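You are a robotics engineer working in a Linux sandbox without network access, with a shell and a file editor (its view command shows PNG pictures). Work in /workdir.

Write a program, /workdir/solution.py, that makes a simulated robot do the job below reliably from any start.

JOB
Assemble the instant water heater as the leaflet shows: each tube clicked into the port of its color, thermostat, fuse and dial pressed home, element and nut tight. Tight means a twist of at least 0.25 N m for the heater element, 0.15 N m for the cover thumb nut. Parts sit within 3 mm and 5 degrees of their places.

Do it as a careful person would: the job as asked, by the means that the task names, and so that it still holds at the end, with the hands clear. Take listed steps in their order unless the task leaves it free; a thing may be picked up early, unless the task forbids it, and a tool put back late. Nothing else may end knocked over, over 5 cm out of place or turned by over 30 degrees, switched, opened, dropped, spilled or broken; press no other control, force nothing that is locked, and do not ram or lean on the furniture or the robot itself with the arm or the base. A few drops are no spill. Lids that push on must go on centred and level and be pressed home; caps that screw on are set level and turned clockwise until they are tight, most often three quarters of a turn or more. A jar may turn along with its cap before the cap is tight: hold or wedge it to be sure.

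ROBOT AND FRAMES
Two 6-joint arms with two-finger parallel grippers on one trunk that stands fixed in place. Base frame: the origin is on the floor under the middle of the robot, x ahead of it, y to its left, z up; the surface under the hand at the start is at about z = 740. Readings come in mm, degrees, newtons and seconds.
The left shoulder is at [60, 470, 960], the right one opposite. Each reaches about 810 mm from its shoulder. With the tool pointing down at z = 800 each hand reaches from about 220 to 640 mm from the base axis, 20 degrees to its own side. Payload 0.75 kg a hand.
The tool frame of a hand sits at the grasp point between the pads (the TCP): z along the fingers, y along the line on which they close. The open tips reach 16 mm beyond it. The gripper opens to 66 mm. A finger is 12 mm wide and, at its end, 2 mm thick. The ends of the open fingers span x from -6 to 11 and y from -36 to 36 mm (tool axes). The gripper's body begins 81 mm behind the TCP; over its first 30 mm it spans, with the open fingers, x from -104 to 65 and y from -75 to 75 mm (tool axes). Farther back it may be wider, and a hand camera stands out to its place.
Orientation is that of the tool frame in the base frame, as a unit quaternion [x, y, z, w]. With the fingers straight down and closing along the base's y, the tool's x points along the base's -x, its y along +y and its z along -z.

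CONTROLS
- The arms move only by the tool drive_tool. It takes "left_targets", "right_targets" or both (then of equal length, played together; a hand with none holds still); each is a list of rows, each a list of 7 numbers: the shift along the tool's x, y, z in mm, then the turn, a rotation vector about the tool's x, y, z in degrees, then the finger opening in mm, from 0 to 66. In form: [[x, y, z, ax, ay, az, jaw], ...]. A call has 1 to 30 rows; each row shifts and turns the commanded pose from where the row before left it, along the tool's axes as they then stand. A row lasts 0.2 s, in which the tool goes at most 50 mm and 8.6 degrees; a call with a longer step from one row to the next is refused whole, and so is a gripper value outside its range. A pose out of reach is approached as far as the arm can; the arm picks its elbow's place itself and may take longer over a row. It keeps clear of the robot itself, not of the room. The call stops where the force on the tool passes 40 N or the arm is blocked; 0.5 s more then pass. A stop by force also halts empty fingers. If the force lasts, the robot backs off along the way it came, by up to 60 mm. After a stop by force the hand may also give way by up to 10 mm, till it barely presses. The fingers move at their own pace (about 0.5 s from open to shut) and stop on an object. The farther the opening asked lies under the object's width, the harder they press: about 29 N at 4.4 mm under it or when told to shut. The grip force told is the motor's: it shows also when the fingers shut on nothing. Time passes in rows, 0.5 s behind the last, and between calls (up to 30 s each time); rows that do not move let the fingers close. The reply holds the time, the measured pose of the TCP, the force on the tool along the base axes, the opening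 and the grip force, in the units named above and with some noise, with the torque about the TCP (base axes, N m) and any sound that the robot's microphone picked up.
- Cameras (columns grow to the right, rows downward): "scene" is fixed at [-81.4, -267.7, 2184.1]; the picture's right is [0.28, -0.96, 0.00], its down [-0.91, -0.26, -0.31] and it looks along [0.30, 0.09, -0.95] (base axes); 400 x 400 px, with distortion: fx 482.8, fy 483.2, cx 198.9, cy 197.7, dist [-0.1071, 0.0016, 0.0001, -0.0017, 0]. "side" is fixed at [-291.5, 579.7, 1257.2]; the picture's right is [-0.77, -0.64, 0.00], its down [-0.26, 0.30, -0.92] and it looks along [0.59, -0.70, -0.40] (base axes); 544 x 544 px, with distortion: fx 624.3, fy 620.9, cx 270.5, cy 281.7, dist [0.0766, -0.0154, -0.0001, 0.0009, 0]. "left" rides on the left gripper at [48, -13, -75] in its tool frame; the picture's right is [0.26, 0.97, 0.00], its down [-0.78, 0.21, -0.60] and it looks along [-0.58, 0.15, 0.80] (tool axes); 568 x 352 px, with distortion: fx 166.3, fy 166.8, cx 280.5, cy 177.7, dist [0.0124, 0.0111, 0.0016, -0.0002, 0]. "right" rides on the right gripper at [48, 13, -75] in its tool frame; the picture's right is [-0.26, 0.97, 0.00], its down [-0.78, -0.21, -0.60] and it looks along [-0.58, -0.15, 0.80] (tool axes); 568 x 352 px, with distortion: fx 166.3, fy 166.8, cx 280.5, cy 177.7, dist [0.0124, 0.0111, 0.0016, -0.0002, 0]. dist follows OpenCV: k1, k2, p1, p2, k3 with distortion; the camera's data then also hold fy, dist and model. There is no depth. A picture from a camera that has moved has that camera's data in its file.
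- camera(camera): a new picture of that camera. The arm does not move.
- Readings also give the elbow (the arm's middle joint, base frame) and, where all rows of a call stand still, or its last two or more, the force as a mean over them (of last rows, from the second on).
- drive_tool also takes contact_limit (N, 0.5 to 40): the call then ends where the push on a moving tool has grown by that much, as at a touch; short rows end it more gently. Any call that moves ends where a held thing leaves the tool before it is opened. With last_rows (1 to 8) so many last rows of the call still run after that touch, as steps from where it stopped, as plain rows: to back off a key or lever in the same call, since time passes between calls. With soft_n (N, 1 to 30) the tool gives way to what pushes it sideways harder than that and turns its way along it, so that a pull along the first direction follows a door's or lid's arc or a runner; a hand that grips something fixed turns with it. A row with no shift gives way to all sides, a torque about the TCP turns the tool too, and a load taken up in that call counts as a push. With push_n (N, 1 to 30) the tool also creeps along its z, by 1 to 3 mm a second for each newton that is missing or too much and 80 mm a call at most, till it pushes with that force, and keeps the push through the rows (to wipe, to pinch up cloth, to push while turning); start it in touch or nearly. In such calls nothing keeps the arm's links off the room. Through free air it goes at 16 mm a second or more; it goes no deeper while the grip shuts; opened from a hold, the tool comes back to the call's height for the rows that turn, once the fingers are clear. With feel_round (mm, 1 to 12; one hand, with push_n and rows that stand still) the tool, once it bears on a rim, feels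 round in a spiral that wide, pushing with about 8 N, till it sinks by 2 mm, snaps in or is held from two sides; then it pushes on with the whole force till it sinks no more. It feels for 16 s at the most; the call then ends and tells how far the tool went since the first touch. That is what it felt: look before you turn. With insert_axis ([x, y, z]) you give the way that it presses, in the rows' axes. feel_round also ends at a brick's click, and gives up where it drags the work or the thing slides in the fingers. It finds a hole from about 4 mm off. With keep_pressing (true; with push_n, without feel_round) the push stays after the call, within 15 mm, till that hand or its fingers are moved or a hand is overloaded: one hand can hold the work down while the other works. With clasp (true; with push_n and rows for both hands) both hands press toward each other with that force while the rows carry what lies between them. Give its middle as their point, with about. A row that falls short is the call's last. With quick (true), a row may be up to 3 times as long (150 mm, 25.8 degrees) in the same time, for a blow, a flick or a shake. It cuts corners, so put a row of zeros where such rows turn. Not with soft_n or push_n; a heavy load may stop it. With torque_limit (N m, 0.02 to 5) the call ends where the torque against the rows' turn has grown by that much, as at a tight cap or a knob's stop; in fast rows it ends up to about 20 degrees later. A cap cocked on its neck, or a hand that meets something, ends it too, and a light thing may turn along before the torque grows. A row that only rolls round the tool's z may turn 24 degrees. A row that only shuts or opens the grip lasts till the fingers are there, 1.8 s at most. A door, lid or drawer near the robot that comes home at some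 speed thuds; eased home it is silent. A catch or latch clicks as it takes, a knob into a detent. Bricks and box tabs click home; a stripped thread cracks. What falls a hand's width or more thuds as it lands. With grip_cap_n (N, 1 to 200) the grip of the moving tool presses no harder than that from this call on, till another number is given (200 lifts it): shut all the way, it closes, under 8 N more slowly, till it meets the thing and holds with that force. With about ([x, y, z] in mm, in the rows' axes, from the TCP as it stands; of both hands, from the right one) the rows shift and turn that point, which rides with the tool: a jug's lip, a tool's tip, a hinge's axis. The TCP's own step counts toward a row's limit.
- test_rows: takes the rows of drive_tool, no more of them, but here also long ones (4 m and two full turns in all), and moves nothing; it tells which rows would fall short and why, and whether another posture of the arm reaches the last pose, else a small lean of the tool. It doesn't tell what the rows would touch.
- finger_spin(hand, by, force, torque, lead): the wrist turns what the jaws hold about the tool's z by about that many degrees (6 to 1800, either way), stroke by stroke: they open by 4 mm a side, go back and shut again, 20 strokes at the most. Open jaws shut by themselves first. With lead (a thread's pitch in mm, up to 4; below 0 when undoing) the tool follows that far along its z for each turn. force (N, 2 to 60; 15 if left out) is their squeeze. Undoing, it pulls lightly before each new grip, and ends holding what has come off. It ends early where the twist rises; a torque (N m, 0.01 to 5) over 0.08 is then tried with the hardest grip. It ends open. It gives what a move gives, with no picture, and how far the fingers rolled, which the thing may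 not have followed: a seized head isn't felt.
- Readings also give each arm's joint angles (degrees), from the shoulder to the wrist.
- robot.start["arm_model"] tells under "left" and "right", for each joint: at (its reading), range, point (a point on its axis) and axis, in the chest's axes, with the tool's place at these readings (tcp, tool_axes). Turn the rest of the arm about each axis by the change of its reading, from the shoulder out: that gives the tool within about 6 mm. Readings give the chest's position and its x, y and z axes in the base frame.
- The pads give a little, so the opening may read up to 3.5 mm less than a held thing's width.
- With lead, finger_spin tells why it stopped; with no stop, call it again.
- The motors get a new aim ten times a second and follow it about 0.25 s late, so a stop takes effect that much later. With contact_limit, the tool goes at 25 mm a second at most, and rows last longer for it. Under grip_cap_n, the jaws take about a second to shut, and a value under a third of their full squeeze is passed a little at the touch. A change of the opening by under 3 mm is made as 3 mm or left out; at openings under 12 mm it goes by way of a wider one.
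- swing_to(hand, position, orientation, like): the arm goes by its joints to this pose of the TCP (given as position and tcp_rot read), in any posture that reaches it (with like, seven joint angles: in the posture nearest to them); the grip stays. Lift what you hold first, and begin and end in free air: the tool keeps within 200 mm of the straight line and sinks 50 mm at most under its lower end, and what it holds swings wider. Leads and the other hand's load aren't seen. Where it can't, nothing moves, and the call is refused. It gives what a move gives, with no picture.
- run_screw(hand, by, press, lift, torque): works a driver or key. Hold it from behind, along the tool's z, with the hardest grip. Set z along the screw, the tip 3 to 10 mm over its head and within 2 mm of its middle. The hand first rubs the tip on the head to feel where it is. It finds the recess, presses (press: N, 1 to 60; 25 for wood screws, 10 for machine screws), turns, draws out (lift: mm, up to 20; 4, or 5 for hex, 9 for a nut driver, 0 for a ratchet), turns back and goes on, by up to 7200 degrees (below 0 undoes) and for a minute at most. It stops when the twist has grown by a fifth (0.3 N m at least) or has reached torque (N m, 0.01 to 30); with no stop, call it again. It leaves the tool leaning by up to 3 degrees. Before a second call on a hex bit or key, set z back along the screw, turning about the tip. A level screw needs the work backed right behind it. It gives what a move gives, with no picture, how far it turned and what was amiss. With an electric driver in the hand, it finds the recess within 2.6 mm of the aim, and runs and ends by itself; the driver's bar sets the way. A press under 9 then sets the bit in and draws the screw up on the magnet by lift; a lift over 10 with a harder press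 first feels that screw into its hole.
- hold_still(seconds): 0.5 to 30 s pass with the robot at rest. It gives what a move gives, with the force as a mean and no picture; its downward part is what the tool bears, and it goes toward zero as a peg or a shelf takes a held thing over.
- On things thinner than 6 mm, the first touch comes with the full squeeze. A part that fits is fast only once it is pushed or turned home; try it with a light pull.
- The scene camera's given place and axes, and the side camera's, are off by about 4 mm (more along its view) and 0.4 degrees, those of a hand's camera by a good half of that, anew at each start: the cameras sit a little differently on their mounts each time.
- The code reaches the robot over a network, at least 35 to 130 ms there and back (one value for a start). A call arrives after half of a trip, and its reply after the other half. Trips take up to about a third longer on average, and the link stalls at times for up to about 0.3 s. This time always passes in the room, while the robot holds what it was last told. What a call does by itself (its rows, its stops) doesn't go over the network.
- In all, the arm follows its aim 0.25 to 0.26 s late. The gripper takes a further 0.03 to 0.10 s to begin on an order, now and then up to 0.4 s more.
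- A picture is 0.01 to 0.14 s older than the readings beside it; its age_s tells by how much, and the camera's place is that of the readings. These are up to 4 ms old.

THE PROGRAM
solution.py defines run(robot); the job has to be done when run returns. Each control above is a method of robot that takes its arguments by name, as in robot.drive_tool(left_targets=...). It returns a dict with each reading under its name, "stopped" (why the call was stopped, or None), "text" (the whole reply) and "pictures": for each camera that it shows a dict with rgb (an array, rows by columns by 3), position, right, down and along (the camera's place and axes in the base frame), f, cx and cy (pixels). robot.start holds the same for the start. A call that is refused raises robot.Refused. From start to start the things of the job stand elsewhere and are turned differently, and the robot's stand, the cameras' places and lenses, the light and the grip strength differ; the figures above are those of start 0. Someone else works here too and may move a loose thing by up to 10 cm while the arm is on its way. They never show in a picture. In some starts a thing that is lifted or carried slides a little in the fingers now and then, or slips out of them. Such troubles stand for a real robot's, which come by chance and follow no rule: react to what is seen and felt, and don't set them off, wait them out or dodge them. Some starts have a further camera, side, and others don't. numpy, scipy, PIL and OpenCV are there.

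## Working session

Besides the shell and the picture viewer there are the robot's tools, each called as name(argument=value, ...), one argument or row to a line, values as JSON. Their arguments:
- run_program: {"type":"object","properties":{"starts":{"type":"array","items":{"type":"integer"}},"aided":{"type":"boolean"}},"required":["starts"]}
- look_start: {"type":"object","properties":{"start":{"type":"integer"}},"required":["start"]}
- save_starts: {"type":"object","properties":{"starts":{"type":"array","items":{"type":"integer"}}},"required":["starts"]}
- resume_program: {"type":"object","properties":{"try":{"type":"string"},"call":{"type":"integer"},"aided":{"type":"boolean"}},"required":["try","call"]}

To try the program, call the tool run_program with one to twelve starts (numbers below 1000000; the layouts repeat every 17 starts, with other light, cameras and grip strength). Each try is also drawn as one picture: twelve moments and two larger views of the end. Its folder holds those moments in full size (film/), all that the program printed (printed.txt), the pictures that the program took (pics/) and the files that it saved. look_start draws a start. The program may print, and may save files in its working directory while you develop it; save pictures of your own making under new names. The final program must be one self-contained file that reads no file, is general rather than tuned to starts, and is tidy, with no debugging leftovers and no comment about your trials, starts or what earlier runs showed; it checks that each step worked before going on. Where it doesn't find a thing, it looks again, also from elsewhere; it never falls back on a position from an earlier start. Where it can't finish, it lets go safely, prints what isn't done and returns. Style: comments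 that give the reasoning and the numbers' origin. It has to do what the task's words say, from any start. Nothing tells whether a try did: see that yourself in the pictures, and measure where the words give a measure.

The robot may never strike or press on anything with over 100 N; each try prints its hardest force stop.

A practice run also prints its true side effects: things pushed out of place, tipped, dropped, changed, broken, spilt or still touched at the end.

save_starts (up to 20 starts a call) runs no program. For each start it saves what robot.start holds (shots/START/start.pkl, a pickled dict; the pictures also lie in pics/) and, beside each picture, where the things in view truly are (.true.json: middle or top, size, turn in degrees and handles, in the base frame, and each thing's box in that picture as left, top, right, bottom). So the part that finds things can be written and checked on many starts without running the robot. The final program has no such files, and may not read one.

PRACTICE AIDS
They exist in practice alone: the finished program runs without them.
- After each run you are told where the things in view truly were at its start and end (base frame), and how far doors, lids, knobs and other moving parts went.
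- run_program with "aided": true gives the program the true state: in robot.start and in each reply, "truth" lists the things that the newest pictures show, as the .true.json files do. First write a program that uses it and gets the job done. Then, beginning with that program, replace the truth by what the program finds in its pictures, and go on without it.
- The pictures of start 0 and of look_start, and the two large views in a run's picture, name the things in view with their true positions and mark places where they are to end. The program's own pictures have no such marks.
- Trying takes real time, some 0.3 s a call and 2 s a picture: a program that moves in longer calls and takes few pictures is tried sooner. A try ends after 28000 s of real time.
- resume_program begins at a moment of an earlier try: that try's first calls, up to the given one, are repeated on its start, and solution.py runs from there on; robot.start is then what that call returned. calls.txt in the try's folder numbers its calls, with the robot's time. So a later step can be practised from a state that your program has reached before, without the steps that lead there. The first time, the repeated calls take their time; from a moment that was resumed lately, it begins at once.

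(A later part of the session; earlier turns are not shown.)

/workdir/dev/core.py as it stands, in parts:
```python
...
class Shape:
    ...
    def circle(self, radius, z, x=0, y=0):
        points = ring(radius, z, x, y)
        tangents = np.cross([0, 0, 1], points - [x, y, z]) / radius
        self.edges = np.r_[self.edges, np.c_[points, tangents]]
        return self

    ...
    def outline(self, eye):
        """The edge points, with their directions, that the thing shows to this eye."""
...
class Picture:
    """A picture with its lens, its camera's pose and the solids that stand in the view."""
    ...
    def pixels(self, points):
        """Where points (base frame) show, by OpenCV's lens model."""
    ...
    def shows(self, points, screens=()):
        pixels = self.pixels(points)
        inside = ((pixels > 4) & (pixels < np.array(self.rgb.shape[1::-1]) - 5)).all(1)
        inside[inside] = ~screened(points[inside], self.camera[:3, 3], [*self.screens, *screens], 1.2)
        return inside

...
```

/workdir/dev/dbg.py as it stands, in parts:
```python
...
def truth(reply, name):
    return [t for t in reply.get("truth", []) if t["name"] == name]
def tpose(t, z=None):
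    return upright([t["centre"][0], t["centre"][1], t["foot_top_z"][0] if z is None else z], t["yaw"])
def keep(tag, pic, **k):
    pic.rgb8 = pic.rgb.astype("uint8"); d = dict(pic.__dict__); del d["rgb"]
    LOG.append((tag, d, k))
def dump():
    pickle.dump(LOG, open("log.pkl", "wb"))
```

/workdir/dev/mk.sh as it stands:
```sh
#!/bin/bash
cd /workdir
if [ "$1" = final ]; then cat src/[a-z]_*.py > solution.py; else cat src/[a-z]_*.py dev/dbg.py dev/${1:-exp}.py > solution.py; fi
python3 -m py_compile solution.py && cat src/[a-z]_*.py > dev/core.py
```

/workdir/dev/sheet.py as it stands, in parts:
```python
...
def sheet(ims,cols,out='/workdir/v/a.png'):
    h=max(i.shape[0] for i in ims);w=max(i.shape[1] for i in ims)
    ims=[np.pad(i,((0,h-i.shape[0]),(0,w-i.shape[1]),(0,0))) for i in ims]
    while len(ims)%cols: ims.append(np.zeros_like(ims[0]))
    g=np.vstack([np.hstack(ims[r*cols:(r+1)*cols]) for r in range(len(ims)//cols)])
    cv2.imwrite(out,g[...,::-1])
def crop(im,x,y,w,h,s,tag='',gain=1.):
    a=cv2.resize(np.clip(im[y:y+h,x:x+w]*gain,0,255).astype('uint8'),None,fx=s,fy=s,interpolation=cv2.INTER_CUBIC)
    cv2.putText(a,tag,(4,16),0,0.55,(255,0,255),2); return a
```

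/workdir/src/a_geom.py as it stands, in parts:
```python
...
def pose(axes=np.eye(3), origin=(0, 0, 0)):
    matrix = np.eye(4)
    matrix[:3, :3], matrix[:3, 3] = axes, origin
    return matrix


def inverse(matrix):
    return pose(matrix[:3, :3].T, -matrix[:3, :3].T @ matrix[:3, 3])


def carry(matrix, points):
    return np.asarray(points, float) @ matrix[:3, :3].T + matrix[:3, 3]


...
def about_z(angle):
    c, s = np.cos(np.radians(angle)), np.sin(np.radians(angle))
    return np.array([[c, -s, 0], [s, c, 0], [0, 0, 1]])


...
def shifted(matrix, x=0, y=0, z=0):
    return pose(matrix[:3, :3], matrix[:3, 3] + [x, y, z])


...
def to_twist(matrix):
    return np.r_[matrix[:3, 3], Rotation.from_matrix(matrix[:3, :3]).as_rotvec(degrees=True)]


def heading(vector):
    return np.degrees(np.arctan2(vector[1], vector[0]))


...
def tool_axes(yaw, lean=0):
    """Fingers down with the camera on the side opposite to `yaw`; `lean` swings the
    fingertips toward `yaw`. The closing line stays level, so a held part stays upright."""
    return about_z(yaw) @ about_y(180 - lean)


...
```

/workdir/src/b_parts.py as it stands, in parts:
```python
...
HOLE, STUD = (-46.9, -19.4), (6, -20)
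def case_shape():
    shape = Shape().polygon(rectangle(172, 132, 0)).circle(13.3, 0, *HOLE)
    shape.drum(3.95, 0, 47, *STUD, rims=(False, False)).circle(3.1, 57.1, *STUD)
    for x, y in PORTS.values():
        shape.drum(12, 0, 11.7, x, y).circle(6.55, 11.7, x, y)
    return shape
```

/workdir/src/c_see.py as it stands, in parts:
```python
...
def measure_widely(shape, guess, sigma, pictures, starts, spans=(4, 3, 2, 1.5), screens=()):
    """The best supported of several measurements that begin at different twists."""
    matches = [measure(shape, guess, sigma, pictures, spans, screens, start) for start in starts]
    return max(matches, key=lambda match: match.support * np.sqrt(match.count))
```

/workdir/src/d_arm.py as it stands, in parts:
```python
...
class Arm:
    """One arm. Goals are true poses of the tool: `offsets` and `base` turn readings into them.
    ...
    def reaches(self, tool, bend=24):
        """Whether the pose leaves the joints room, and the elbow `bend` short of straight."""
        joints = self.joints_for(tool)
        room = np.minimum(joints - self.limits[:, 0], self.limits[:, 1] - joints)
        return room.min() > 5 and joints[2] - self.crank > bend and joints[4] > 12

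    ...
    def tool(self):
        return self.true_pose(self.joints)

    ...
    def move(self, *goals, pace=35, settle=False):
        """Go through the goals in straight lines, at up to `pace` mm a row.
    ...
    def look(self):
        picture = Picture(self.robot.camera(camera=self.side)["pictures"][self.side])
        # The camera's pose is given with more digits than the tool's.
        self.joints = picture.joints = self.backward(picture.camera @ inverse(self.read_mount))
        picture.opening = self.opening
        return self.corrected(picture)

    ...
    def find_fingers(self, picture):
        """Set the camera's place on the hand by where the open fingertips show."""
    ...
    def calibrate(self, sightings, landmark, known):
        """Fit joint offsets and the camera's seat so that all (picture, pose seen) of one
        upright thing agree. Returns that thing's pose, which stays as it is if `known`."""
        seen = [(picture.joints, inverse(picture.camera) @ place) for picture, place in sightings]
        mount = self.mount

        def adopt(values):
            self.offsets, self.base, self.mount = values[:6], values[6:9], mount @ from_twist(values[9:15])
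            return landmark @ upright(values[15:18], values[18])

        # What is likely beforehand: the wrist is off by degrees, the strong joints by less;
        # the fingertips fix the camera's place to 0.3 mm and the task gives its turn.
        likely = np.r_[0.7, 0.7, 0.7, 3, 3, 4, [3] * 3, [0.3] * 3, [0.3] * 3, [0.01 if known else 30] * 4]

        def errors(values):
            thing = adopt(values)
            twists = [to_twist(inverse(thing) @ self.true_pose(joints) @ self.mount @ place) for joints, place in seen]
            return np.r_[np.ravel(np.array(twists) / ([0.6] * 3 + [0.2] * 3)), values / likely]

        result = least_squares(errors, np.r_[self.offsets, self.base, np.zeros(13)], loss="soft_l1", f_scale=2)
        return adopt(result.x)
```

```bash
cd /workdir && cat dev/dbg.py dev/exp.py dev/sheet.py dev/lay.py; head -50 v/truth.txt
```

```text
import pickle, time
np.set_printoptions(suppress=True, linewidth=200, precision=2)
LOG = []
def truth(reply, name):
    return [t for t in reply.get("truth", []) if t["name"] == name]
def tpose(t, z=None):
    return upright([t["centre"][0], t["centre"][1], t["foot_top_z"][0] if z is None else z], t["yaw"])
def keep(tag, pic, **k):
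    pic.rgb8 = pic.rgb.astype("uint8"); d = dict(pic.__dict__); del d["rgb"]
    LOG.append((tag, d, k))
def dump():
    pickle.dump(LOG, open("log.pkl", "wb"))
def survey(arm, case, views, known):
    S=[]
    for k,(yaw,lean,out,side,z) in enumerate(views):
        head=heading(case[:3,3]-arm.shoulder)
        p=case[:3,3]+about_z(head)@[out,side,z]
        goal=pose(tool_axes(head+yaw,lean),p)
        while not arm.reaches(goal): goal=shifted(goal,*(about_z(head)@[-5,0,0]))
        arm.move(goal)
        pic=arm.look()
        if k==0: print('fingers',arm.find_fingers(pic),to_twist(inverse(arm.read_mount)@arm.mount))
        if k==0:
            starts=[(x,y,0,0,0,0) for x in(-24,-12,0,12,24) for y in(-24,-12,0,12,24)]
            m=measure_widely(case_shape(),case,(20,20,10,5,5,8),[pic],starts,(10,8,6,4,3,2,1.5))
        else: m=measure_widely(case_shape(),case,(10,10,5,3,3,3),[pic],[(x,y,0,0,0,0) for x in(-6,0,6) for y in(-6,0,6)],(6,4,3,2,1.5))
        print(arm.side,arm.joints,round(m.support,2),m.count,m.spread,to_twist(inverse(case)@m.place))
        keep('cal',pic,place=m.place)
        if m.support>.5:
            S.append((pic,m.place));mount=arm.mount
            case=arm.calibrate(S,case,known)
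            S=[(p,q) for p,q in S]
    print('offsets',arm.offsets,arm.base,to_twist(inverse(arm.read_mount)@arm.mount),case[:3,3],heading(case[:3,0]))
    return case
def run(robot):
    L,R=Arm(robot,'left'),Arm(robot,'right')
    print(R.crank,R.lengths,R.joints,robot.start['right_joint angles'],L.joints,robot.start['left_joint angles'])
    case=tpose(truth(robot.start,'instant heater case')[0],882)
    L.move(shifted(L.tool,z=1050-L.tool[2,3]),pose(tool_axes(-30),(330,300,1000)))
    case=survey(R,case,[(0,0,10,0,130),(70,0,0,20,110),(-70,0,0,-20,110),(0,30,40,0,110),(0,0,-100,0,100)],False)
    R.move(pose(tool_axes(30),(300,-330,1000)))
    survey(L,case,[(0,20,0,0,140),(0,35,20,0,120),(50,15,-20,20,120),(-50,15,-20,-20,120),(0,0,-150,0,100)],True)
    L.move(pose(tool_axes(-30),(330,300,1000)))
    # overviews and close views for colours and part geometry
    for arm,c,names in((L,'heater tray',['heater gasket','thermal fuse','thermostat','heater element','wiring cover']),(R,'tube tray',['port collet','cover thumb nut','thermostat dial','blue inlet tube','white vent tube','red outlet tube'])):
        T=robot.camera(camera=arm.side)
        sg=1 if arm is L else -1
        for p in((330,170,960),(480,190,960)) if arm is L else((330,-370,960),(480,-370,960)):
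            arm.move(pose(tool_axes(0),p));pic=arm.look();keep('over',pic,truth=robot.camera(camera='scene')['truth'] if p[0]==330 else None)
    dump()
import sys,pickle,cv2,numpy as np,glob
def sheet(ims,cols,out='/workdir/v/a.png'):
    h=max(i.shape[0] for i in ims);w=max(i.shape[1] for i in ims)
    ims=[np.pad(i,((0,h-i.shape[0]),(0,w-i.shape[1]),(0,0))) for i in ims]
    while len(ims)%cols: ims.append(np.zeros_like(ims[0]))
    g=np.vstack([np.hstack(ims[r*cols:(r+1)*cols]) for r in range(len(ims)//cols)])
    cv2.imwrite(out,g[...,::-1])
def crop(im,x,y,w,h,s,tag='',gain=1.):
    a=cv2.resize(np.clip(im[y:y+h,x:x+w]*gain,0,255).astype('uint8'),None,fx=s,fy=s,interpolation=cv2.INTER_CUBIC)
    cv2.putText(a,tag,(4,16),0,0.55,(255,0,255),2); return a
import json,numpy as np
def layout(s):
    T={}
    for c in ['scene','left','right','side']:
        try: j=json.load(open(f'/workdir/shots/{s}/pics/000_{c}.true.json'))
        except: continue
        for t in j['things']: T[t['name']]=t
    return T
if __name__=='__main__':
  F=dict(hole=(-47,-19.4),stud=(6,-20),th=(52,-5),fuse=(52,-43),b=(-55,48),r=(55,48))
  for s in range(17):
    T=layout(s);c=T['instant heater case'];a=np.radians(c['yaw']);R=np.array([[np.cos(a),-np.sin(a)],[np.sin(a),np.cos(a)]])
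    d=lambda p,y:int(np.hypot(p[0]-60,p[1]-y))
    P={k:R@v+c['centre'][:2] for k,v in F.items()}
    print(s,'L',[d(P[k],470) for k in('hole','stud','th','fuse')],'R',[d(P[k],-470) for k in F],'Lparts',[d(T[k]['centre'],470) for k in('heater gasket','heater element','thermostat','thermal fuse','wiring cover')],'Relem',d(T['heater element']['centre'],-470),'Rparts',[d(T[k]['centre'],-470) for k in('thermostat dial','cover thumb nut','blue inlet tube')])
--- 0
   blue inlet tube [455.0, -264.0, 794.0] [14.0, 14.0, 100.0] -90.0
   cover thumb nut [275.0, -284.0, 750.0] [25.0, 24.0, 12.0] -90.0
   heater element [308.0, 103.0, 790.0] [44.0, 44.0, 86.0] -79.0
   heater gasket [275.0, 240.0, 748.0] [42.0, 42.0, 8.0] -79.0
   heater tray [392.0, 192.0, 778.0] [250.0, 330.0, 76.0] -79.0
   instant heater case [368.0, -94.0, 839.0] [174.0, 134.0, 199.0] 16.0
   port collet [355.0, -404.0, 751.0] [20.0, 19.0, 14.0] -90.0
   port collet [355.0, -334.0, 751.0] [20.0, 19.0, 14.0] -90.0
   port collet [355.0, -264.0, 751.0] [20.0, 19.0, 14.0] -90.0
   red outlet tube [455.0, -404.0, 794.0] [14.0, 14.0, 100.0] -90.0
   thermal fuse [348.0, 254.0, 752.0] [16.0, 16.0, 16.0] -79.0
   thermostat [294.0, 172.0, 766.0] [30.0, 22.0, 45.0] -79.0
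   thermostat dial [275.0, -384.0, 751.0] [30.0, 30.0, 14.0] -90.0
   tube tray [375.0, -334.0, 757.0] [250.0, 330.0, 34.0] -90.0
   white vent tube [455.0, -334.0, 794.0] [14.0, 14.0, 100.0] -90.0
   wiring cover [475.0, 209.0, 768.0] [162.0, 86.0, 49.0] -79.0
--- 1
   blue inlet tube [465.0, -302.0, 794.0] [14.0, 14.0, 100.0] -98.0
   cover thumb nut [284.0, -296.0, 750.0] [25.0, 24.0, 12.0] -98.0
   heater element [298.0, 132.0, 790.0] [44.0, 44.0, 86.0] -89.0
   heater gasket [292.0, 272.0, 748.0] [42.0, 42.0, 8.0] -89.0
   heater tray [397.0, 203.0, 778.0] [250.0, 330.0, 76.0] -89.0
   instant heater case [384.0, -59.0, 839.0] [174.0, 134.0, 199.0] -64.0
   port collet [346.0, -426.0, 751.0] [20.0, 19.0, 14.0] -98.0
   port collet [356.0, -357.0, 751.0] [20.0, 19.0, 14.0] -98.0
   port collet [366.0, -287.0, 751.0] [20.0, 19.0, 14.0] -98.0
   red outlet tube [445.0, -440.0, 794.0] [14.0, 14.0, 100.0] -98.0
   thermal fuse [367.0, 272.0, 752.0] [16.0, 16.0, 16.0] -89.0
   thermostat [297.0, 202.0, 766.0] [30.0, 22.0, 45.0] -89.0
   thermostat dial [270.0, -395.0, 751.0] [30.0, 30.0, 14.0] -98.0
   tube tray [376.0, -360.0, 757.0] [250.0, 330.0, 34.0] -98.0
   white vent tube [455.0, -371.0, 794.0] [14.0, 14.0, 100.0] -98.0
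   wiring cover [482.0, 204.0, 768.0] [162.0, 86.0, 49.0] -89.0
--- 2
   blue inlet tube [513.0, -341.0, 794.0] [14.0, 14.0, 100.0] -93.0
   cover thumb nut [332.0, -353.0, 750.0] [25.0, 24.0, 12.0] -93.0
   heater element [385.0, 71.0, 790.0] [44.0, 44.0, 86.0] -85.0
   heater gasket [368.0, 210.0, 748.0] [42.0, 42.0, 8.0] -85.0
   heater tray [479.0, 149.0, 778.0] [250.0, 330.0, 76.0] -85.0
   instant heater case [415.0, -111.0, 839.0] [174.0, 134.0, 199.0] 23.0
   port collet [407.0, -477.0, 751.0] [20.0, 19.0, 14.0] -93.0
   port collet [410.0, -407.0, 751.0] [20.0, 19.0, 14.0] -93.0
   port collet [413.0, -337.0, 751.0] [20.0, 19.0, 14.0] -93.0
   red outlet tube [507.0, -481.0, 794.0] [14.0, 14.0, 100.0] -93.0
   thermal fuse [443.0, 216.0, 752.0] [16.0, 16.0, 16.0] -85.0
   thermostat [379.0, 140.0, 766.0] [30.0, 22.0, 45.0] -85.0
   thermostat dial [328.0, -453.0, 751.0] [30.0, 30.0, 14.0] -93.0
   tube tray [430.0, -408.0, 757.0] [250.0, 330.0, 34.0] -93.0
   white vent tube [510.0, -411.0, 794.0] [14.0, 14.0, 100.0] -93.0
```

View /workdir/start0/pics/000_side.png

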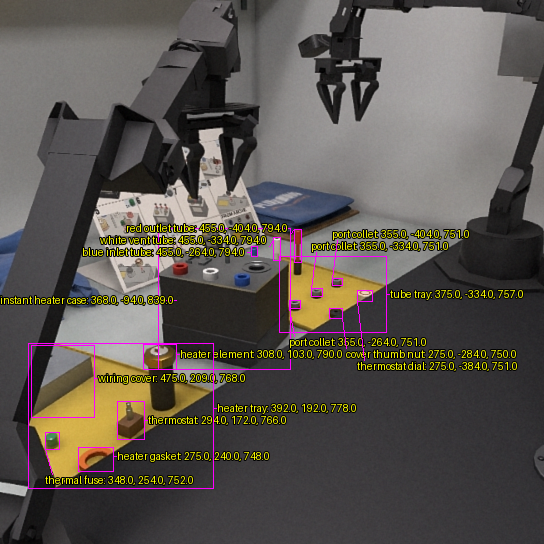

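View /workdir/start0/pics/000_scene.png

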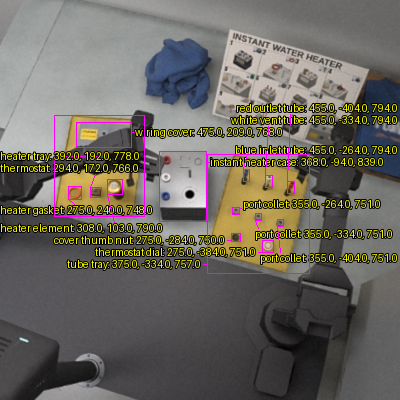

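```bash
cd /workdir && cat dev/fit0.py; python3 dev/lay.py; ls runs/006_start0 runs/003_start0 v
```

```text
import numpy as np, cv2, pickle
from scipy.spatial.transform import Rotation as Rot
from scipy.optimize import least_squares
def T_(R=np.eye(3),p=(0,0,0)):
    T=np.eye(4);T[:3,:3]=R;T[:3,3]=p;return T
def inv(T): return T_(T[:3,:3].T,-T[:3,:3].T@T[:3,3])
def ap(T,P): return np.asarray(P,float)@T[:3,:3].T+T[:3,3]
def ex(d): return T_(Rot.from_rotvec(d[3:]).as_matrix(),d[:3])
def Rz(a): return Rot.from_euler('z',a,degrees=True).as_matrix()
class Shot:
    def __init__(s,p):
        s.rgb=p['rgb'].astype(np.float32); s.f=np.array([p['f'],p.get('fy',p['f'])]); s.c=np.array([p['cx'],p['cy']]); s.d=np.array(p.get('dist',[0]*5),float)
        s.T=T_(Rot.from_matrix(np.array([p['right'],p['down'],p['along']]).T).as_matrix(),p['position'])
    def project(s,P):
        x=P[...,0]/P[...,2];y=P[...,1]/P[...,2];k1,k2,p1,p2,k3=s.d;r=x*x+y*y;g=1+r*(k1+r*(k2+r*k3))
        return np.stack([x*g+2*p1*x*y+p2*(r+2*x*x),y*g+p1*(r+2*y*y)+2*p2*x*y],-1)*s.f+s.c
    def rays(s,uv):
        K=np.array([[s.f[0],0,s.c[0]],[0,s.f[1],s.c[1]],[0,0,1]])
        n=cv2.undistortPointsIter(np.array(uv,float).reshape(-1,1,2),K,s.d,None,None,(1,30,0)).reshape(-1,2)
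        return np.c_[n,np.ones(len(n))]
    def sample(s,uv):
        uv=uv.astype(np.float32);sh=uv.shape[:-1]
        uv=uv.reshape(sh[0],-1,2)
        return cv2.remap(s.rgb,uv[...,0],uv[...,1],cv2.INTER_CUBIC,borderMode=cv2.BORDER_REPLICATE).reshape(*sh,3)
    def edges(s,uv,n,rng):
        t=np.c_[-n[:,1],n[:,0]];o=np.arange(-rng-1,rng+1.01,.5)
        g=uv[:,None,None]+o[None,:,None,None]*n[:,None,None]+np.array([-.7,0,.7])[None,None,:,None]*t[:,None,None]
        pr=s.sample(g).mean(2); m=np.linalg.norm(pr[:,2:]-pr[:,:-2],axis=2); o=o[1:-1]
        pk=(m[:,1:-1]>=m[:,:-2])&(m[:,1:-1]>m[:,2:])
        sc=m[:,1:-1]*pk*np.exp(-.5*(o[1:-1]/rng)**2*2)
        j=sc.argmax(1)+1;i=np.arange(len(j));a,b,c=m[i,j-1],m[i,j],m[i,j+1]
        d=o[j]+.5*np.clip(.5*(a-c)/(a-2*b+c-1e-6),-1,1)
        return d,b*pk[i,j-1]
def circle(x,y,z,r,n=40):
    a=np.arange(n)*2*np.pi/n
    return np.c_[x+r*np.cos(a),y+r*np.sin(a),np.full(n,z)],np.c_[-np.sin(a),np.cos(a),0*a]
def line(p,q,n=20):
    p,q=np.array(p,float),np.array(q,float);u=(np.arange(n)+.5)/n
    return p+u[:,None]*(q-p),np.tile((q-p)/np.linalg.norm(q-p),(n,1))
def sil(x,y,r,z0,z1,eye,n=8):
    d=eye[:2]-[x,y];D=np.linalg.norm(d);a0=np.arctan2(d[1],d[0]);da=np.arccos(min(r/D,1))
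    o=[line((x+r*np.cos(a),y+r*np.sin(a),z0),(x+r*np.cos(a),y+r*np.sin(a),z1),n) for a in(a0-da,a0+da)]
    return np.vstack([k[0] for k in o]),np.vstack([k[1] for k in o])
def hidden(P,eye,cyl,grow=0.):
    h=np.zeros(len(P),bool);D=eye-P
    for x,y,r,z0,z1 in cyl:
        t0=np.clip((z0-P[:,2])/D[:,2],0,1);t1=np.clip((z1-P[:,2])/D[:,2],0,1)
        q=P[:,:2]-[x,y];t=np.clip(-(q*D[:,:2]).sum(1)/(D[:,:2]**2).sum(1),t0,t1)
        h|=(t1>t0+1e-3)&(np.linalg.norm(q+t[:,None]*D[:,:2],axis=1)<r-.05+np.where(np.linalg.norm(q,axis=1)>r+.5,grow,0))
    return h
def ba(shots,Ts,model,g0,free,masks=None,rngs=(5,4,3,2,2,1.5),prior=None,fixT=False,minE=10):
    """Ts: object->camera; model(g,eye)->(P,tan,cyl)"""
    g=dict(g0);Ts=list(Ts)
    for rng in rngs:
        obs=[]
        for k,(s,T) in enumerate(zip(shots,Ts)):
            eye=inv(T)[:3,3];P,t,cyl=model(g,eye);Pc=ap(T,P);uv=s.project(Pc);u2=s.project(ap(T,P+.1*t))-uv
            n=np.c_[-u2[:,1],u2[:,0]];n/=np.linalg.norm(n,axis=1)[:,None]
            H,W=s.rgb.shape[:2]
            ok=(Pc[:,2]>10)&(uv[:,0]>4)&(uv[:,0]<W-5)&(uv[:,1]>4)&(uv[:,1]<H-5)&~hidden(P,eye,cyl,1.)
            if masks is not None: ok[ok]=~masks[k][uv[ok,1].astype(int),uv[ok,0].astype(int)]
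            i=np.where(ok)[0];d,m=s.edges(uv[i],n[i],rng);q=m>minE
            obs.append((eye,i[q],uv[i][q]+d[q,None]*n[i][q],n[i][q]))
        nT=0 if fixT else 6*len(Ts)
        def res(x):
            gg=dict(g,**dict(zip(free,x[nT:])));r=[]
            for k,(s,T,(eye,i,e,n)) in enumerate(zip(shots,Ts,obs)):
                P=model(gg,eye)[0][i];r.append(((s.project(ap(T if fixT else T@ex(x[6*k:6*k+6]),P))-e)*n).sum(1))
            if prior: r.append(np.array(prior(gg,[T@ex(x[6*k:6*k+6]) for k,T in enumerate(Ts)] if not fixT else Ts)))
            return np.concatenate(r)
        x=np.r_[np.zeros(nT),[g[k] for k in free]]
        for it in range(3):
            r=res(x);J=np.array([(res(x+1e-4*e)-r)/1e-4 for e in np.eye(len(x))]).T
            w=1/(1+(r/(rng/5))**2)
            if prior: w[-len(prior(g,Ts)):]=1
            x=x-np.linalg.solve(J.T@(w[:,None]*J)+1e-4*np.eye(len(x)),J.T@(w*r))
        if not fixT: Ts=[T@ex(x[6*k:6*k+6]) for k,T in enumerate(Ts)]
        g.update(zip(free,x[nT:]))
    r=res(x);print('n',len(r),'mad',np.median(abs(r)).round(3))
    return Ts,g
def draw(s,T,model,g,sc=3,box=None,gain=1):
    eye=inv(T)[:3,3];P,t,cyl=model(g,eye);uv=s.project(ap(T,P[~hidden(P,eye,cyl)]))
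    im=cv2.resize(np.clip(s.rgb*gain,0,255).astype('uint8'),None,fx=sc,fy=sc,interpolation=cv2.INTER_CUBIC)
    for u in (uv+.5)*sc-.5:
        if np.all(abs(u)<1e4): cv2.circle(im,tuple((u*16).astype(int).tolist()),14,(0,255,0),-1,cv2.LINE_AA,4)
    if box is not None: x,y,w,h=box; im=np.pad(im,((100*sc,100*sc),(100*sc,100*sc),(0,0)))[(y+100)*sc:(y+100+h)*sc,(x+100)*sc:(x+100+w)*sc]
    return im
def rect(s,T,z,x0,x1,y0,y1,k=6):
    X,Y=np.meshgrid(np.arange(x0*k,x1*k)/k,np.arange(y1*k,y0*k,-1)/k)
    return np.clip(s.sample(s.project(ap(T,np.stack([X,Y,0*X+z],-1)))),0,255).astype('uint8')
def fingermask(shots):
    a=np.max([s.rgb.max(2) for s in shots],0)<75
    a=cv2.morphologyEx(a.astype('uint8'),cv2.MORPH_OPEN,np.ones((3,3)))
    return cv2.dilate(a,np.ones((9,9)))>0
def case_model(g,eye):
    o=[];cyl=[]
    for x in (-55,0,55):
        o+=[circle(x,48,g['ph'],g['pr']),circle(x,48,g['ph'],g['pi'],24),circle(x,48,0,g['pr'])];cyl.append((x,48,g['pr'],0,g['ph']))
    o+=[circle(g['hx'],g['hy'],0,g['hr'])]
    o+=[sil(g['sx'],g['sy'],g['sr'],3,40,eye),circle(g['sx'],g['sy'],g['sh'],g['s2'],16)];cyl.append((g['sx'],g['sy'],g['sr'],0,45))
    c=[(g['l'],g['w'],0),(g['l'],-g['w'],0),(-g['l'],-g['w'],0),(-g['l'],g['w'],0)]
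    o+=[line(c[i],c[(i+1)%4],40) for i in range(4)]
    return np.vstack([k[0] for k in o]),np.vstack([k[1] for k in o]),cyl
G=dict(ph=11.6,pr=12,pi=6.6,hx=-46.8,hy=-19.4,hr=13.2,sx=6,sy=-20,sr=3.9,s2=3.1,sh=57,w=66,l=86)
def coarse(s,T,model,g,mask,span=16,step=1.5):
    b=cv2.GaussianBlur(s.rgb,(0,0),1.2);gx=cv2.Sobel(b,-1,1,0)/8;gy=cv2.Sobel(b,-1,0,1)/8
    eye=inv(T)[:3,3];P,t,cyl=model(g,eye);ok=~hidden(P,eye,cyl);P=P[ok][::2];t=t[ok][::2]
    uv=s.project(ap(T,P));u2=s.project(ap(T,P+.1*t))-uv;n=np.c_[-u2[:,1],u2[:,0]];n/=np.linalg.norm(n,axis=1)[:,None]
    o=np.arange(-span,span+.1,step);D=np.array([(a,b,c) for a in o for b in o for c in(-6,0,6)])
    U=np.round(s.project(ap(T,P[None]+D[:,None]))).astype(int);H,W=mask.shape
    ok=(U[...,0]>=0)&(U[...,0]<W)&(U[...,1]>=0)&(U[...,1]<H);x=U[...,0].clip(0,W-1);y=U[...,1].clip(0,H-1)
    e=np.linalg.norm(gx[y,x]*n[:,:1]+gy[y,x]*n[:,1:],axis=-1);sc=(np.minimum(e,15)*ok*~mask[y,x]).sum(1)
    return T@T_(p=D[sc.argmax()])
0 L [653, 663, 660, 697] R [436, 480, 527, 508, 473, 558] Lparts [314, 442, 378, 360, 490] Relem 624 Rparts [231, 284, 445]
1 L [571, 624, 671, 669] R [528, 502, 498, 462, 591, 547] Lparts [305, 413, 357, 365, 498] Relem 647 Rparts [222, 283, 438]
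2 L [694, 701, 695, 732] R [454, 503, 551, 539, 476, 574] Lparts [403, 514, 458, 459, 592] Relem 631 Rparts [268, 296, 471]
3 L [635, 654, 687, 653] R [607, 555, 514, 505, 631, 527] Lparts [328, 426, 375, 392, 526] Relem 654 Rparts [275, 318, 486]
4 L [604, 657, 704, 702] R [550, 531, 533, 496, 615, 584] Lparts [340, 451, 394, 398, 531] Relem 665 Rparts [282, 322, 491]
5 L [625, 678, 725, 723] R [558, 543, 550, 512, 624, 602] Lparts [345, 429, 384, 414, 534] Relem 680 Rparts [267, 317, 480]
6 L [763, 710, 663, 669] R [515, 528, 529, 565, 448, 482] Lparts [409, 506, 457, 472, 608] Relem 618 Rparts [257, 269, 449]
7 L [612, 654, 684, 705] R [551, 572, 607, 574, 612, 655] Lparts [323, 423, 372, 387, 521] Relem 673 Rparts [283, 306, 483]
8 L [608, 592, 597, 559] R [556, 515, 471, 497, 525, 434] Lparts [318, 426, 371, 377, 511] Relem 644 Rparts [236, 307, 452]
9 L [681, 726, 759, 778] R [470, 486, 517, 483, 534, 567] Lparts [395, 504, 449, 453, 587] Relem 621 Rparts [258, 274, 453]
10 L [651, 680, 721, 691] R [529, 479, 442, 428, 561, 463] Lparts [371, 492, 431, 420, 552] Relem 589 Rparts [279, 302, 478]
11 L [766, 720, 672, 692] R [492, 522, 539, 569, 431, 503] Lparts [365, 465, 413, 426, 561] Relem 621 Rparts [262, 294, 467]
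12 L [623, 656, 697, 669] R [505, 453, 414, 403, 533, 432] Lparts [377, 484, 429, 436, 569] Relem 624 Rparts [271, 290, 468]
13 L [575, 618, 665, 645] R [524, 477, 445, 425, 564, 474] Lparts [360, 474, 416, 414, 547] Relem 638 Rparts [290, 325, 497]
14 L [640, 676, 719, 694] R [539, 491, 460, 440, 578, 488] Lparts [340, 452, 395, 398, 543] Relem 617 Rparts [272, 283, 462]
15 L [751, 706, 677, 655] R [565, 540, 507, 542, 513, 457] Lparts [364, 471, 417, 423, 557] Relem 599 Rparts [265, 278, 457]
16 L [590, 640, 688, 678] R [512, 475, 459, 429, 567, 502] Lparts [340, 451, 395, 397, 532] Relem 621 Rparts [270, 282, 461]
runs/003_start0:
calls.txt
film
film.png
log.pkl
pics
printed.txt
solution.py

runs/006_start0:
calls.txt
film
film.png
pics
printed.txt
solution.py

v:
a.png
b.png
s0.png
scenes0.png
scenes1.png
truth.txt
```

```bash
cd /workdir && cat > dev/t1.py <<'EOF'
import pickle,sys,numpy as np
sys.path.insert(0,'dev')
from sheet import *
L=pickle.load(open('runs/003_start0/log.pkl','rb'))
for i,(tag,cam,r) in enumerate(L):
    p=r['pictures'][cam]
    print(i,tag,cam,np.round(p['position']),np.round(p['along'],2))
ims=[crop(L[i][2]['pictures'][L[i][1]]['rgb'],140,40,290,260,1,f'{i} {L[i][0]}') for i in range(10,33)]
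sheet(ims,6)
EOF
python3 dev/t1.py
```

```text
0  scene [ -81. -268. 2184.] [ 0.3   0.09 -0.95]
1 case0 right [ 320.  -83. 1072.] [ 0.58 -0.16 -0.8 ]
2 case0 right [ 349.  -82. 1038.] [ 0.58 -0.17 -0.8 ]
3 case45 right [ 347. -101. 1038.] [ 0.52  0.28 -0.81]
4 case90 right [ 359. -111. 1033.] [ 0.16  0.56 -0.82]
5 case135 right [ 377. -117. 1031.] [-0.29  0.5  -0.82]
6 case0 right [ 349.  -82. 1038.] [ 0.58 -0.16 -0.8 ]
7 case-60 right [ 375.  -63. 1030.] [ 0.16 -0.6  -0.79]
8 case-60 right [ 377. -104. 1032.] [ 0.15 -0.6  -0.79]
9 case0 right [ 272.  -83. 1032.] [ 0.58 -0.18 -0.8 ]
10 collet right [ 324. -318.  864.] [ 0.59 -0.15 -0.79]
11 collet right [ 274. -322.  849.] [ 0.78 -0.15 -0.61]
12 nut right [ 247. -271.  864.] [ 0.59 -0.15 -0.79]
13 nut right [ 196. -270.  848.] [ 0.78 -0.16 -0.61]
14 dial right [ 247. -368.  864.] [ 0.59 -0.15 -0.79]
15 dial right [ 196. -370.  848.] [ 0.78 -0.16 -0.61]
16 tube right [ 424. -318.  954.] [ 0.59 -0.15 -0.79]
17 tube right [ 373. -322.  940.] [ 0.77 -0.15 -0.61]
18 heater gasket left [240. 224. 870.] [ 0.58  0.14 -0.8 ]
19 heater gasket left [191. 225. 855.] [ 0.77  0.14 -0.62]
20 heater gasket left [261. 285. 869.] [ 0.16 -0.59 -0.79]
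21 thermal fuse left [314. 238. 871.] [ 0.58  0.14 -0.8 ]
22 thermal fuse left [263. 240. 856.] [ 0.77  0.14 -0.62]
23 thermal fuse left [334. 298. 870.] [ 0.16 -0.59 -0.79]
24 thermostat left [258. 157. 907.] [ 0.58  0.14 -0.8 ]
25 thermostat left [209. 158. 892.] [ 0.77  0.14 -0.62]
26 thermostat left [279. 218. 907.] [ 0.16 -0.59 -0.79]
27 heater element left [273.  89. 948.] [ 0.58  0.14 -0.8 ]
28 heater element left [222.  90. 932.] [ 0.77  0.15 -0.62]
29 heater element left [293. 149. 947.] [ 0.16 -0.59 -0.79]
30 wiring cover left [439. 194. 910.] [ 0.58  0.14 -0.8 ]
31 wiring cover left [389. 196. 897.] [ 0.76  0.15 -0.63]
32 wiring cover left [460. 254. 910.] [ 0.16 -0.59 -0.79]
```

View /workdir/v/a.png

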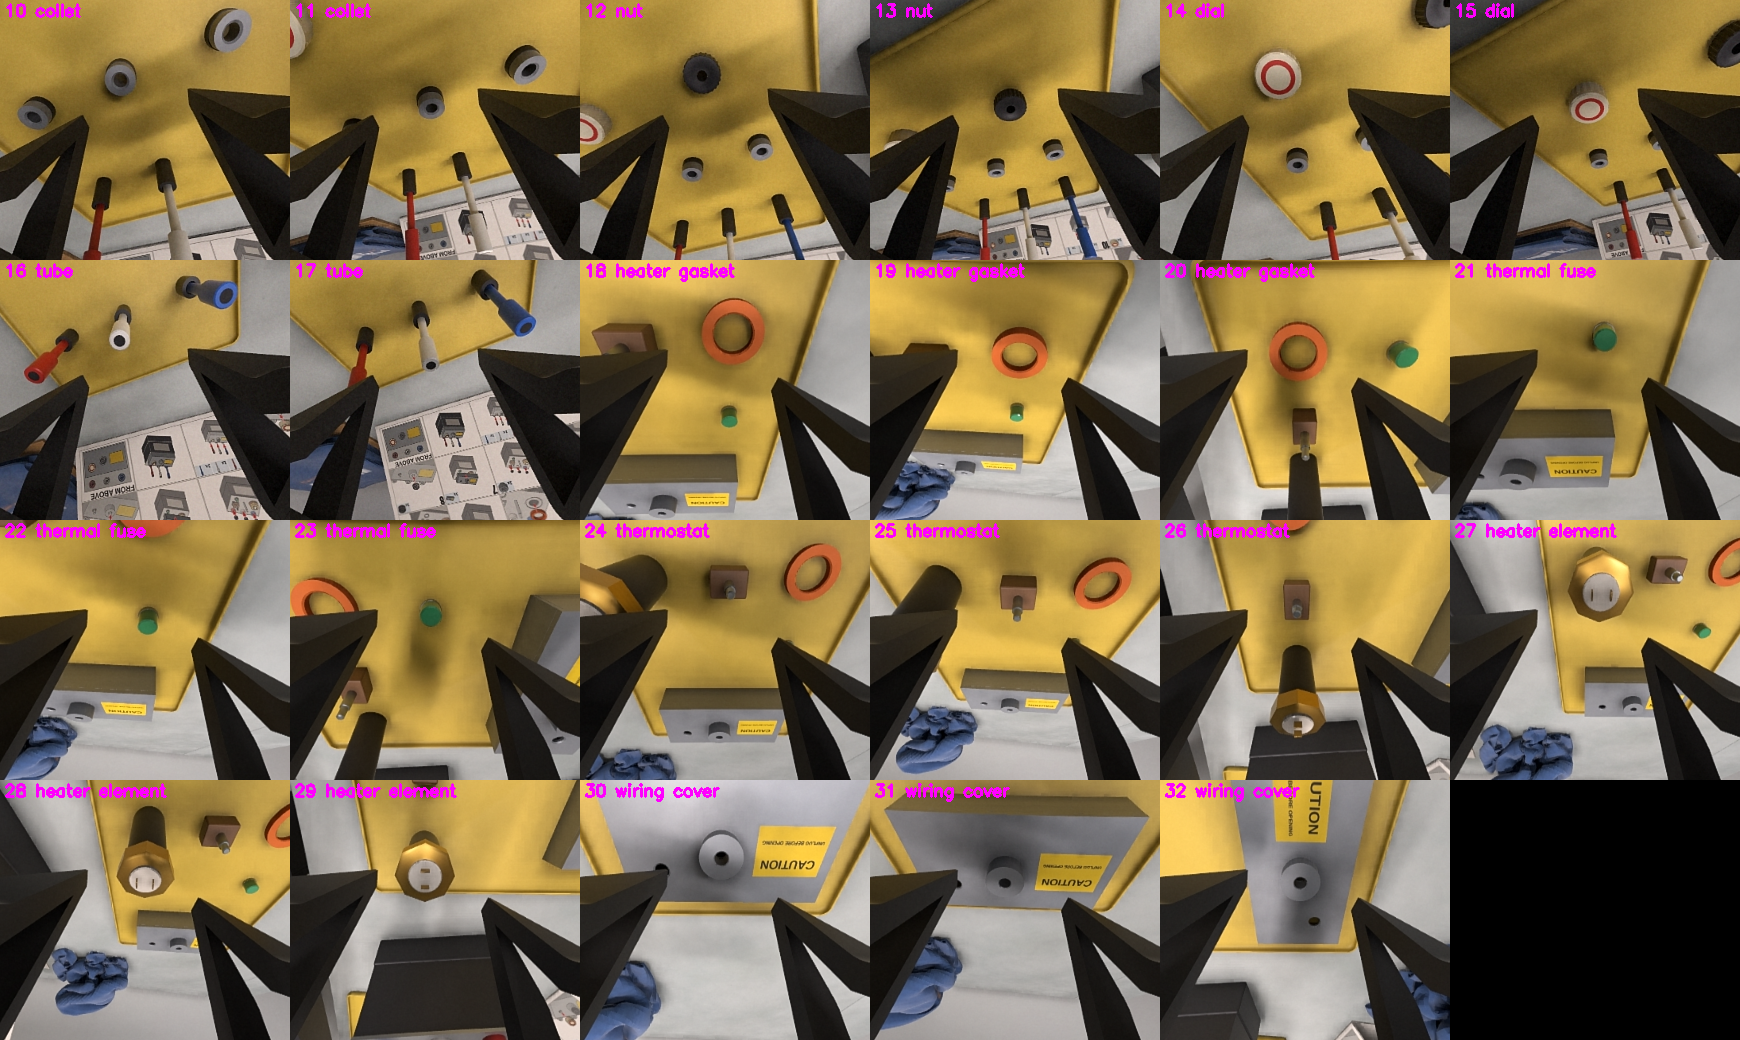

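```bash
cd /workdir && sed -i 's/np.r_\[self.offsets, self.base, np.zeros(13)\]/np.r_[self.offsets, self.base, np.zeros(10)]/' src/d_arm.py && cat > dev/exp.py <<'EOF'
def survey(arm, case, views, known):
    S=[]
    for k,(yaw,lean,out,side,z) in enumerate(views):
        head=heading(case[:3,3]-arm.shoulder)
        p=case[:3,3]+about_z(head)@[out,side,z]
        goal=pose(tool_axes(head+yaw,lean),p)
        while not arm.reaches(goal): goal=shifted(goal,*(about_z(head)@[-5,0,0]))
        arm.move(goal)
        pic=arm.look()
        if k==0: print('fingers',arm.find_fingers(pic),to_twist(inverse(arm.read_mount)@arm.mount))
        if k==0:
            starts=[(x,y,0,0,0,0) for x in(-24,-12,0,12,24) for y in(-24,-12,0,12,24)]
            m=measure_widely(case_shape(),case,(20,20,10,5,5,8),[pic],starts,(10,8,6,4,3,2,1.5))
        else: m=measure_widely(case_shape(),case,(10,10,5,3,3,3),[pic],[(x,y,0,0,0,0) for x in(-6,0,6) for y in(-6,0,6)],(6,4,3,2,1.5))
        print(arm.side,round(m.support,2),m.count,to_twist(inverse(case)@m.place))
        keep('cal',pic,place=m.place,side=arm.side)
        if m.support>.5:
            S.append((pic,m.place))
            case=arm.calibrate(S,case,known)
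    print('offsets',arm.offsets,arm.base,to_twist(inverse(arm.read_mount)@arm.mount),case[:3,3],heading(case[:3,0]))
    return case
def run(robot):
  try:
    L,R=Arm(robot,'left'),Arm(robot,'right')
    case=tpose(truth(robot.start,'instant heater case')[0],882)
    L.move(shifted(L.tool,z=1050-L.tool[2,3]),pose(tool_axes(-30),(330,300,1000)))
    case=survey(R,case,[(0,0,10,0,130),(70,0,0,20,110),(-70,0,0,-20,110),(0,30,40,0,110),(0,0,-100,0,100)],False)
    # close views of the seats on the case
    for nm,xy in (('hole',HOLE),('bracket',(52,-5)),('ring',(52,-43)),('port',(-55,48))):
        p=carry(case,[*xy,0]);head=heading(p-R.shoulder)
        R.move(pose(tool_axes(head),p+[0,0,90]))
        for yaw,lean in((0,0),(0,25),(70,0),(-70,0)):
            R.move(pose(tool_axes(head+yaw,lean),p+[0,0,48 if nm!='port' else 42]));keep(nm,R.look(),case=case)
        R.move(pose(tool_axes(head),p+[0,0,90]))
    R.move(pose(tool_axes(30),(300,-330,1000)))
    survey(L,case,[(0,20,0,0,140),(0,35,20,0,120),(50,15,-20,20,120),(-50,15,-20,-20,120),(0,0,-150,0,100)],True)
    L.move(pose(tool_axes(-30),(330,300,1000)))
    T=robot.camera(camera='scene')
    for arm,names in((L,['heater gasket','thermal fuse','thermostat','heater element','wiring cover']),(R,['port collet','cover thumb nut','thermostat dial','white vent tube'])):
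        for p in((330,170,960),(480,190,960)) if arm is L else((330,-370,960),(480,-370,960)):
            arm.move(pose(tool_axes(0),p));keep('over',arm.look(),truth=T['truth'])
        for nm in names:
            t=truth(T,nm)[0];p=np.r_[t['centre'][:2],t['foot_top_z'][1]];head=heading(p-arm.shoulder)
            arm.move(pose(tool_axes(head),(p[0],p[1],900)))
            for yaw,lean,up in((0,0,28),(0,30,28),(70,0,28),(-70,0,28))+(((0,0,5),) if nm not in('wiring cover',) else ()):
                if nm in('heater element','thermostat') and yaw: up=30
                if nm in('thermal fuse','heater gasket') and yaw: up=45
                arm.move(pose(tool_axes(head+yaw,lean),p+[0,0,up]));keep(nm,arm.look(),t=t)
            arm.move(pose(tool_axes(head),(p[0],p[1],900)))
        arm.move(pose(tool_axes(0),(330,300 if arm is L else -330,1000)))
  except Exception:
    import traceback;print(traceback.format_exc()[-600:])
  dump()
EOF
dev/mk.sh
```

```text
(no output)
```

run_program(
  starts=[12],
  aided=true,
)

```text
start 12: the program ran to its end; ended at 475 s after 210 calls; force stops 0; side effects: none; picture: runs/007_start12/film.png
truly, at the start (base frame, mm): instant heater case middle [369.0, -122.0, 839.0], turned -114.0 degrees; heater gasket middle [345.0, 223.0, 748.0], turned -89.0 degrees; port collet middle [401.0, -320.0, 751.0], turned -86.0 degrees; port collet middle [406.0, -390.0, 751.0], turned -86.0 degrees; port collet middle [411.0, -460.0, 751.0], turned -86.0 degrees; wiring cover middle [535.0, 155.0, 768.0], turned -89.0 degrees; heater element middle [351.0, 83.0, 790.0], turned -89.0 degrees; thermostat middle [350.0, 153.0, 766.0], turned -89.0 degrees; thermal fuse middle [420.0, 224.0, 752.0], turned -89.0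 degrees; cover thumb nut middle [323.0, -346.0, 750.0], turned -86.0 degrees; thermostat dial middle [330.0, -445.0, 751.0], turned -86.0 degrees; blue inlet tube middle [501.0, -313.0, 794.0], turned -86.0 degrees; white vent tube middle [506.0, -383.0, 794.0], turned -86.0 degrees; red outlet tube middle [511.0, -452.0, 794.0], turned -86.0 degrees; tube tray middle [426.0, -388.0, 757.0], turned -86.0 degrees; heater tray middle [450.0, 154.0, 778.0], turned -89.0 degrees
truly, at the end (base frame, mm): instant heater case middle [369.0, -122.0, 839.0], turned -114.0 degrees; heater gasket middle [345.0, 223.0, 748.0], turned -89.0 degrees; port collet middle [401.0, -320.0, 751.0], turned -86.0 degrees; port collet middle [406.0, -390.0, 751.0], turned -86.0 degrees; port collet middle [411.0, -460.0, 751.0], turned -86.0 degrees; wiring cover middle [535.0, 155.0, 768.0], turned -89.0 degrees; heater element middle [351.0, 83.0, 790.0], turned -89.0 degrees; thermostat middle [350.0, 153.0, 766.0], turned -89.0 degrees; thermal fuse middle [420.0, 224.0, 752.0], turned -89.0 degrees; cover thumb nut middle [323.0, -346.0, 750.0], turned -86.0 degrees; thermostat dial middle [330.0, -445.0, 751.0], turned -86.0 degrees; blue inlet tube middle [501.0, -313.0, 794.0], turned -86.0 degrees; white vent tube middle [506.0, -383.0, 794.0], turned -86.0 degrees; red outlet tube middle [511.0, -452.0, 794.0], turned -86.0 degrees; tube tray middle [426.0, -388.0, 757.0], turned -86.0 degrees; heater tray middle [450.0, 154.0, 778.0], turned -89.0 degrees
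fingers True [-0.51 -1.42 -4.24 -0.    0.    0.  ]
right 0.94 485 [ 5.53  7.49 -5.24  2.32 -1.93  0.39]
right 0.95 437 [-0.23  1.14 -0.24  0.42  0.18 -0.11]
right 0.93 428 [ 0.07 -0.56  0.16 -0.08 -0.08 -0.05]
right 0.87 288 [ 0.67  1.13  0.68  0.45 -0.42 -0.33]
right 0.91 464 [0.94 0.6  0.49 0.25 0.06 0.04]
offsets [ 0.   -0.42 -0.17  2.78 -0.22 -0.3 ] [ 0.    0.   -0.02] [-0.68 -1.3  -4.2  -0.31  0.1   0.24] [ 364.33 -116.22  881.09] -113.586422142209
fingers True [ 0.6   1.18 -1.73 -0.    0.   -0.  ]
left 0.93 507 [-3.23 11.78 -0.59  1.67  2.36 -0.45]
left 0.94 396 [ 3.17 -0.8   0.56 -0.65 -0.03 -0.3 ]
left 0.94 340 [-0.23  0.77  0.46  0.74 -0.29  0.22]
left 0.92 379 [-0.32  1.89  1.08 -0.17  0.11 -0.36]
left 0.91 481 [-1.36 -0.18  0.51  0.56  0.12 -0.2 ]
offsets [ 1.66 -0.13  0.23 -3.54  0.1   0.37] [-10.82   2.31  -0.13] [ 0.21  1.22 -1.86 -0.43 -0.01  0.41] [ 364.33 -116.22  881.09] -113.58863914779617
```

```bash
cd /workdir && cat > dev/lg.py <<'EOF'
import pickle,sys,numpy as np,cv2
sys.path.insert(0,'/workdir/dev')
from core import *
from sheet import *
np.set_printoptions(suppress=True,linewidth=200,precision=2)
def load(run):
    out=[]
    for tag,d,k in pickle.load(open(f'/workdir/runs/{run}/log.pkl','rb')):
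        if d is None: out.append((tag,None,k)); continue
        p=Picture.__new__(Picture);p.__dict__.update(d);p.rgb=p.rgb8.astype(np.float32);out.append((tag,p,k))
    return out
def zoom(p,point,half,sc,tag='',marks=(),gain=1.):
    """crop round a 3d point; marks: list of (points3d,colour)"""
    c=p.pixels(np.array(point,float)) if len(point)==3 else np.array(point,float)
    M=np.array([[sc,0,half*sc-c[0]*sc],[0,sc,half*sc-c[1]*sc]],float)
    im=cv2.warpAffine(np.clip(p.rgb*gain,0,255).astype('uint8'),M,(int(2*half*sc),)*2,flags=cv2.INTER_CUBIC)
    for P,col in marks:
        if len(P)==0: continue
        for u in p.pixels(P)@M[:,:2].T+M[:,2]:
            if np.all(abs(u)<1e4): cv2.circle(im,tuple((u*16).astype(int).tolist()),12,col,-1,cv2.LINE_AA,4)
    cv2.putText(im,tag,(4,16),0,0.5,(255,0,255),2);return im
def drawn(p,shape,place,screens=()):
    e=shape.outline(carry(inverse(place),p.camera[:3,3]));P=carry(place,e[:,:3]);return P[p.shows(P,screens)]
def plan(p,place,z,x0,x1,y0,y1,k=6):
    X,Y=np.meshgrid(np.arange(x0*k,x1*k)/k,np.arange(y1*k,y0*k,-1)/k)
    u=p.pixels(carry(place,np.stack([X,Y,0*X+z],-1))).astype(np.float32)
    return np.clip(cv2.remap(p.rgb,u,None,cv2.INTER_CUBIC),0,255).astype('uint8')
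EOF
cat > dev/t1.py <<'EOF'
from lg import *
L=load('007_start12')
ims=[]
for i,(tag,p,k) in enumerate(L):
    if 't' in k and tag!='wiring cover':
        t=k['t'];c=np.r_[t['centre'][:2],t['foot_top_z'][1]-8]+([-4.5,5,0] if t['centre'][1]<0 else [-4.5,5,0])
        ims.append(zoom(p,c,48,3.5,f'{i} {tag}',gain=1.2))
sheet(ims[:20],5);sheet(ims[20:],5,'v/b.png')
EOF
python3 dev/t1.py
```

```text
(no output)
```

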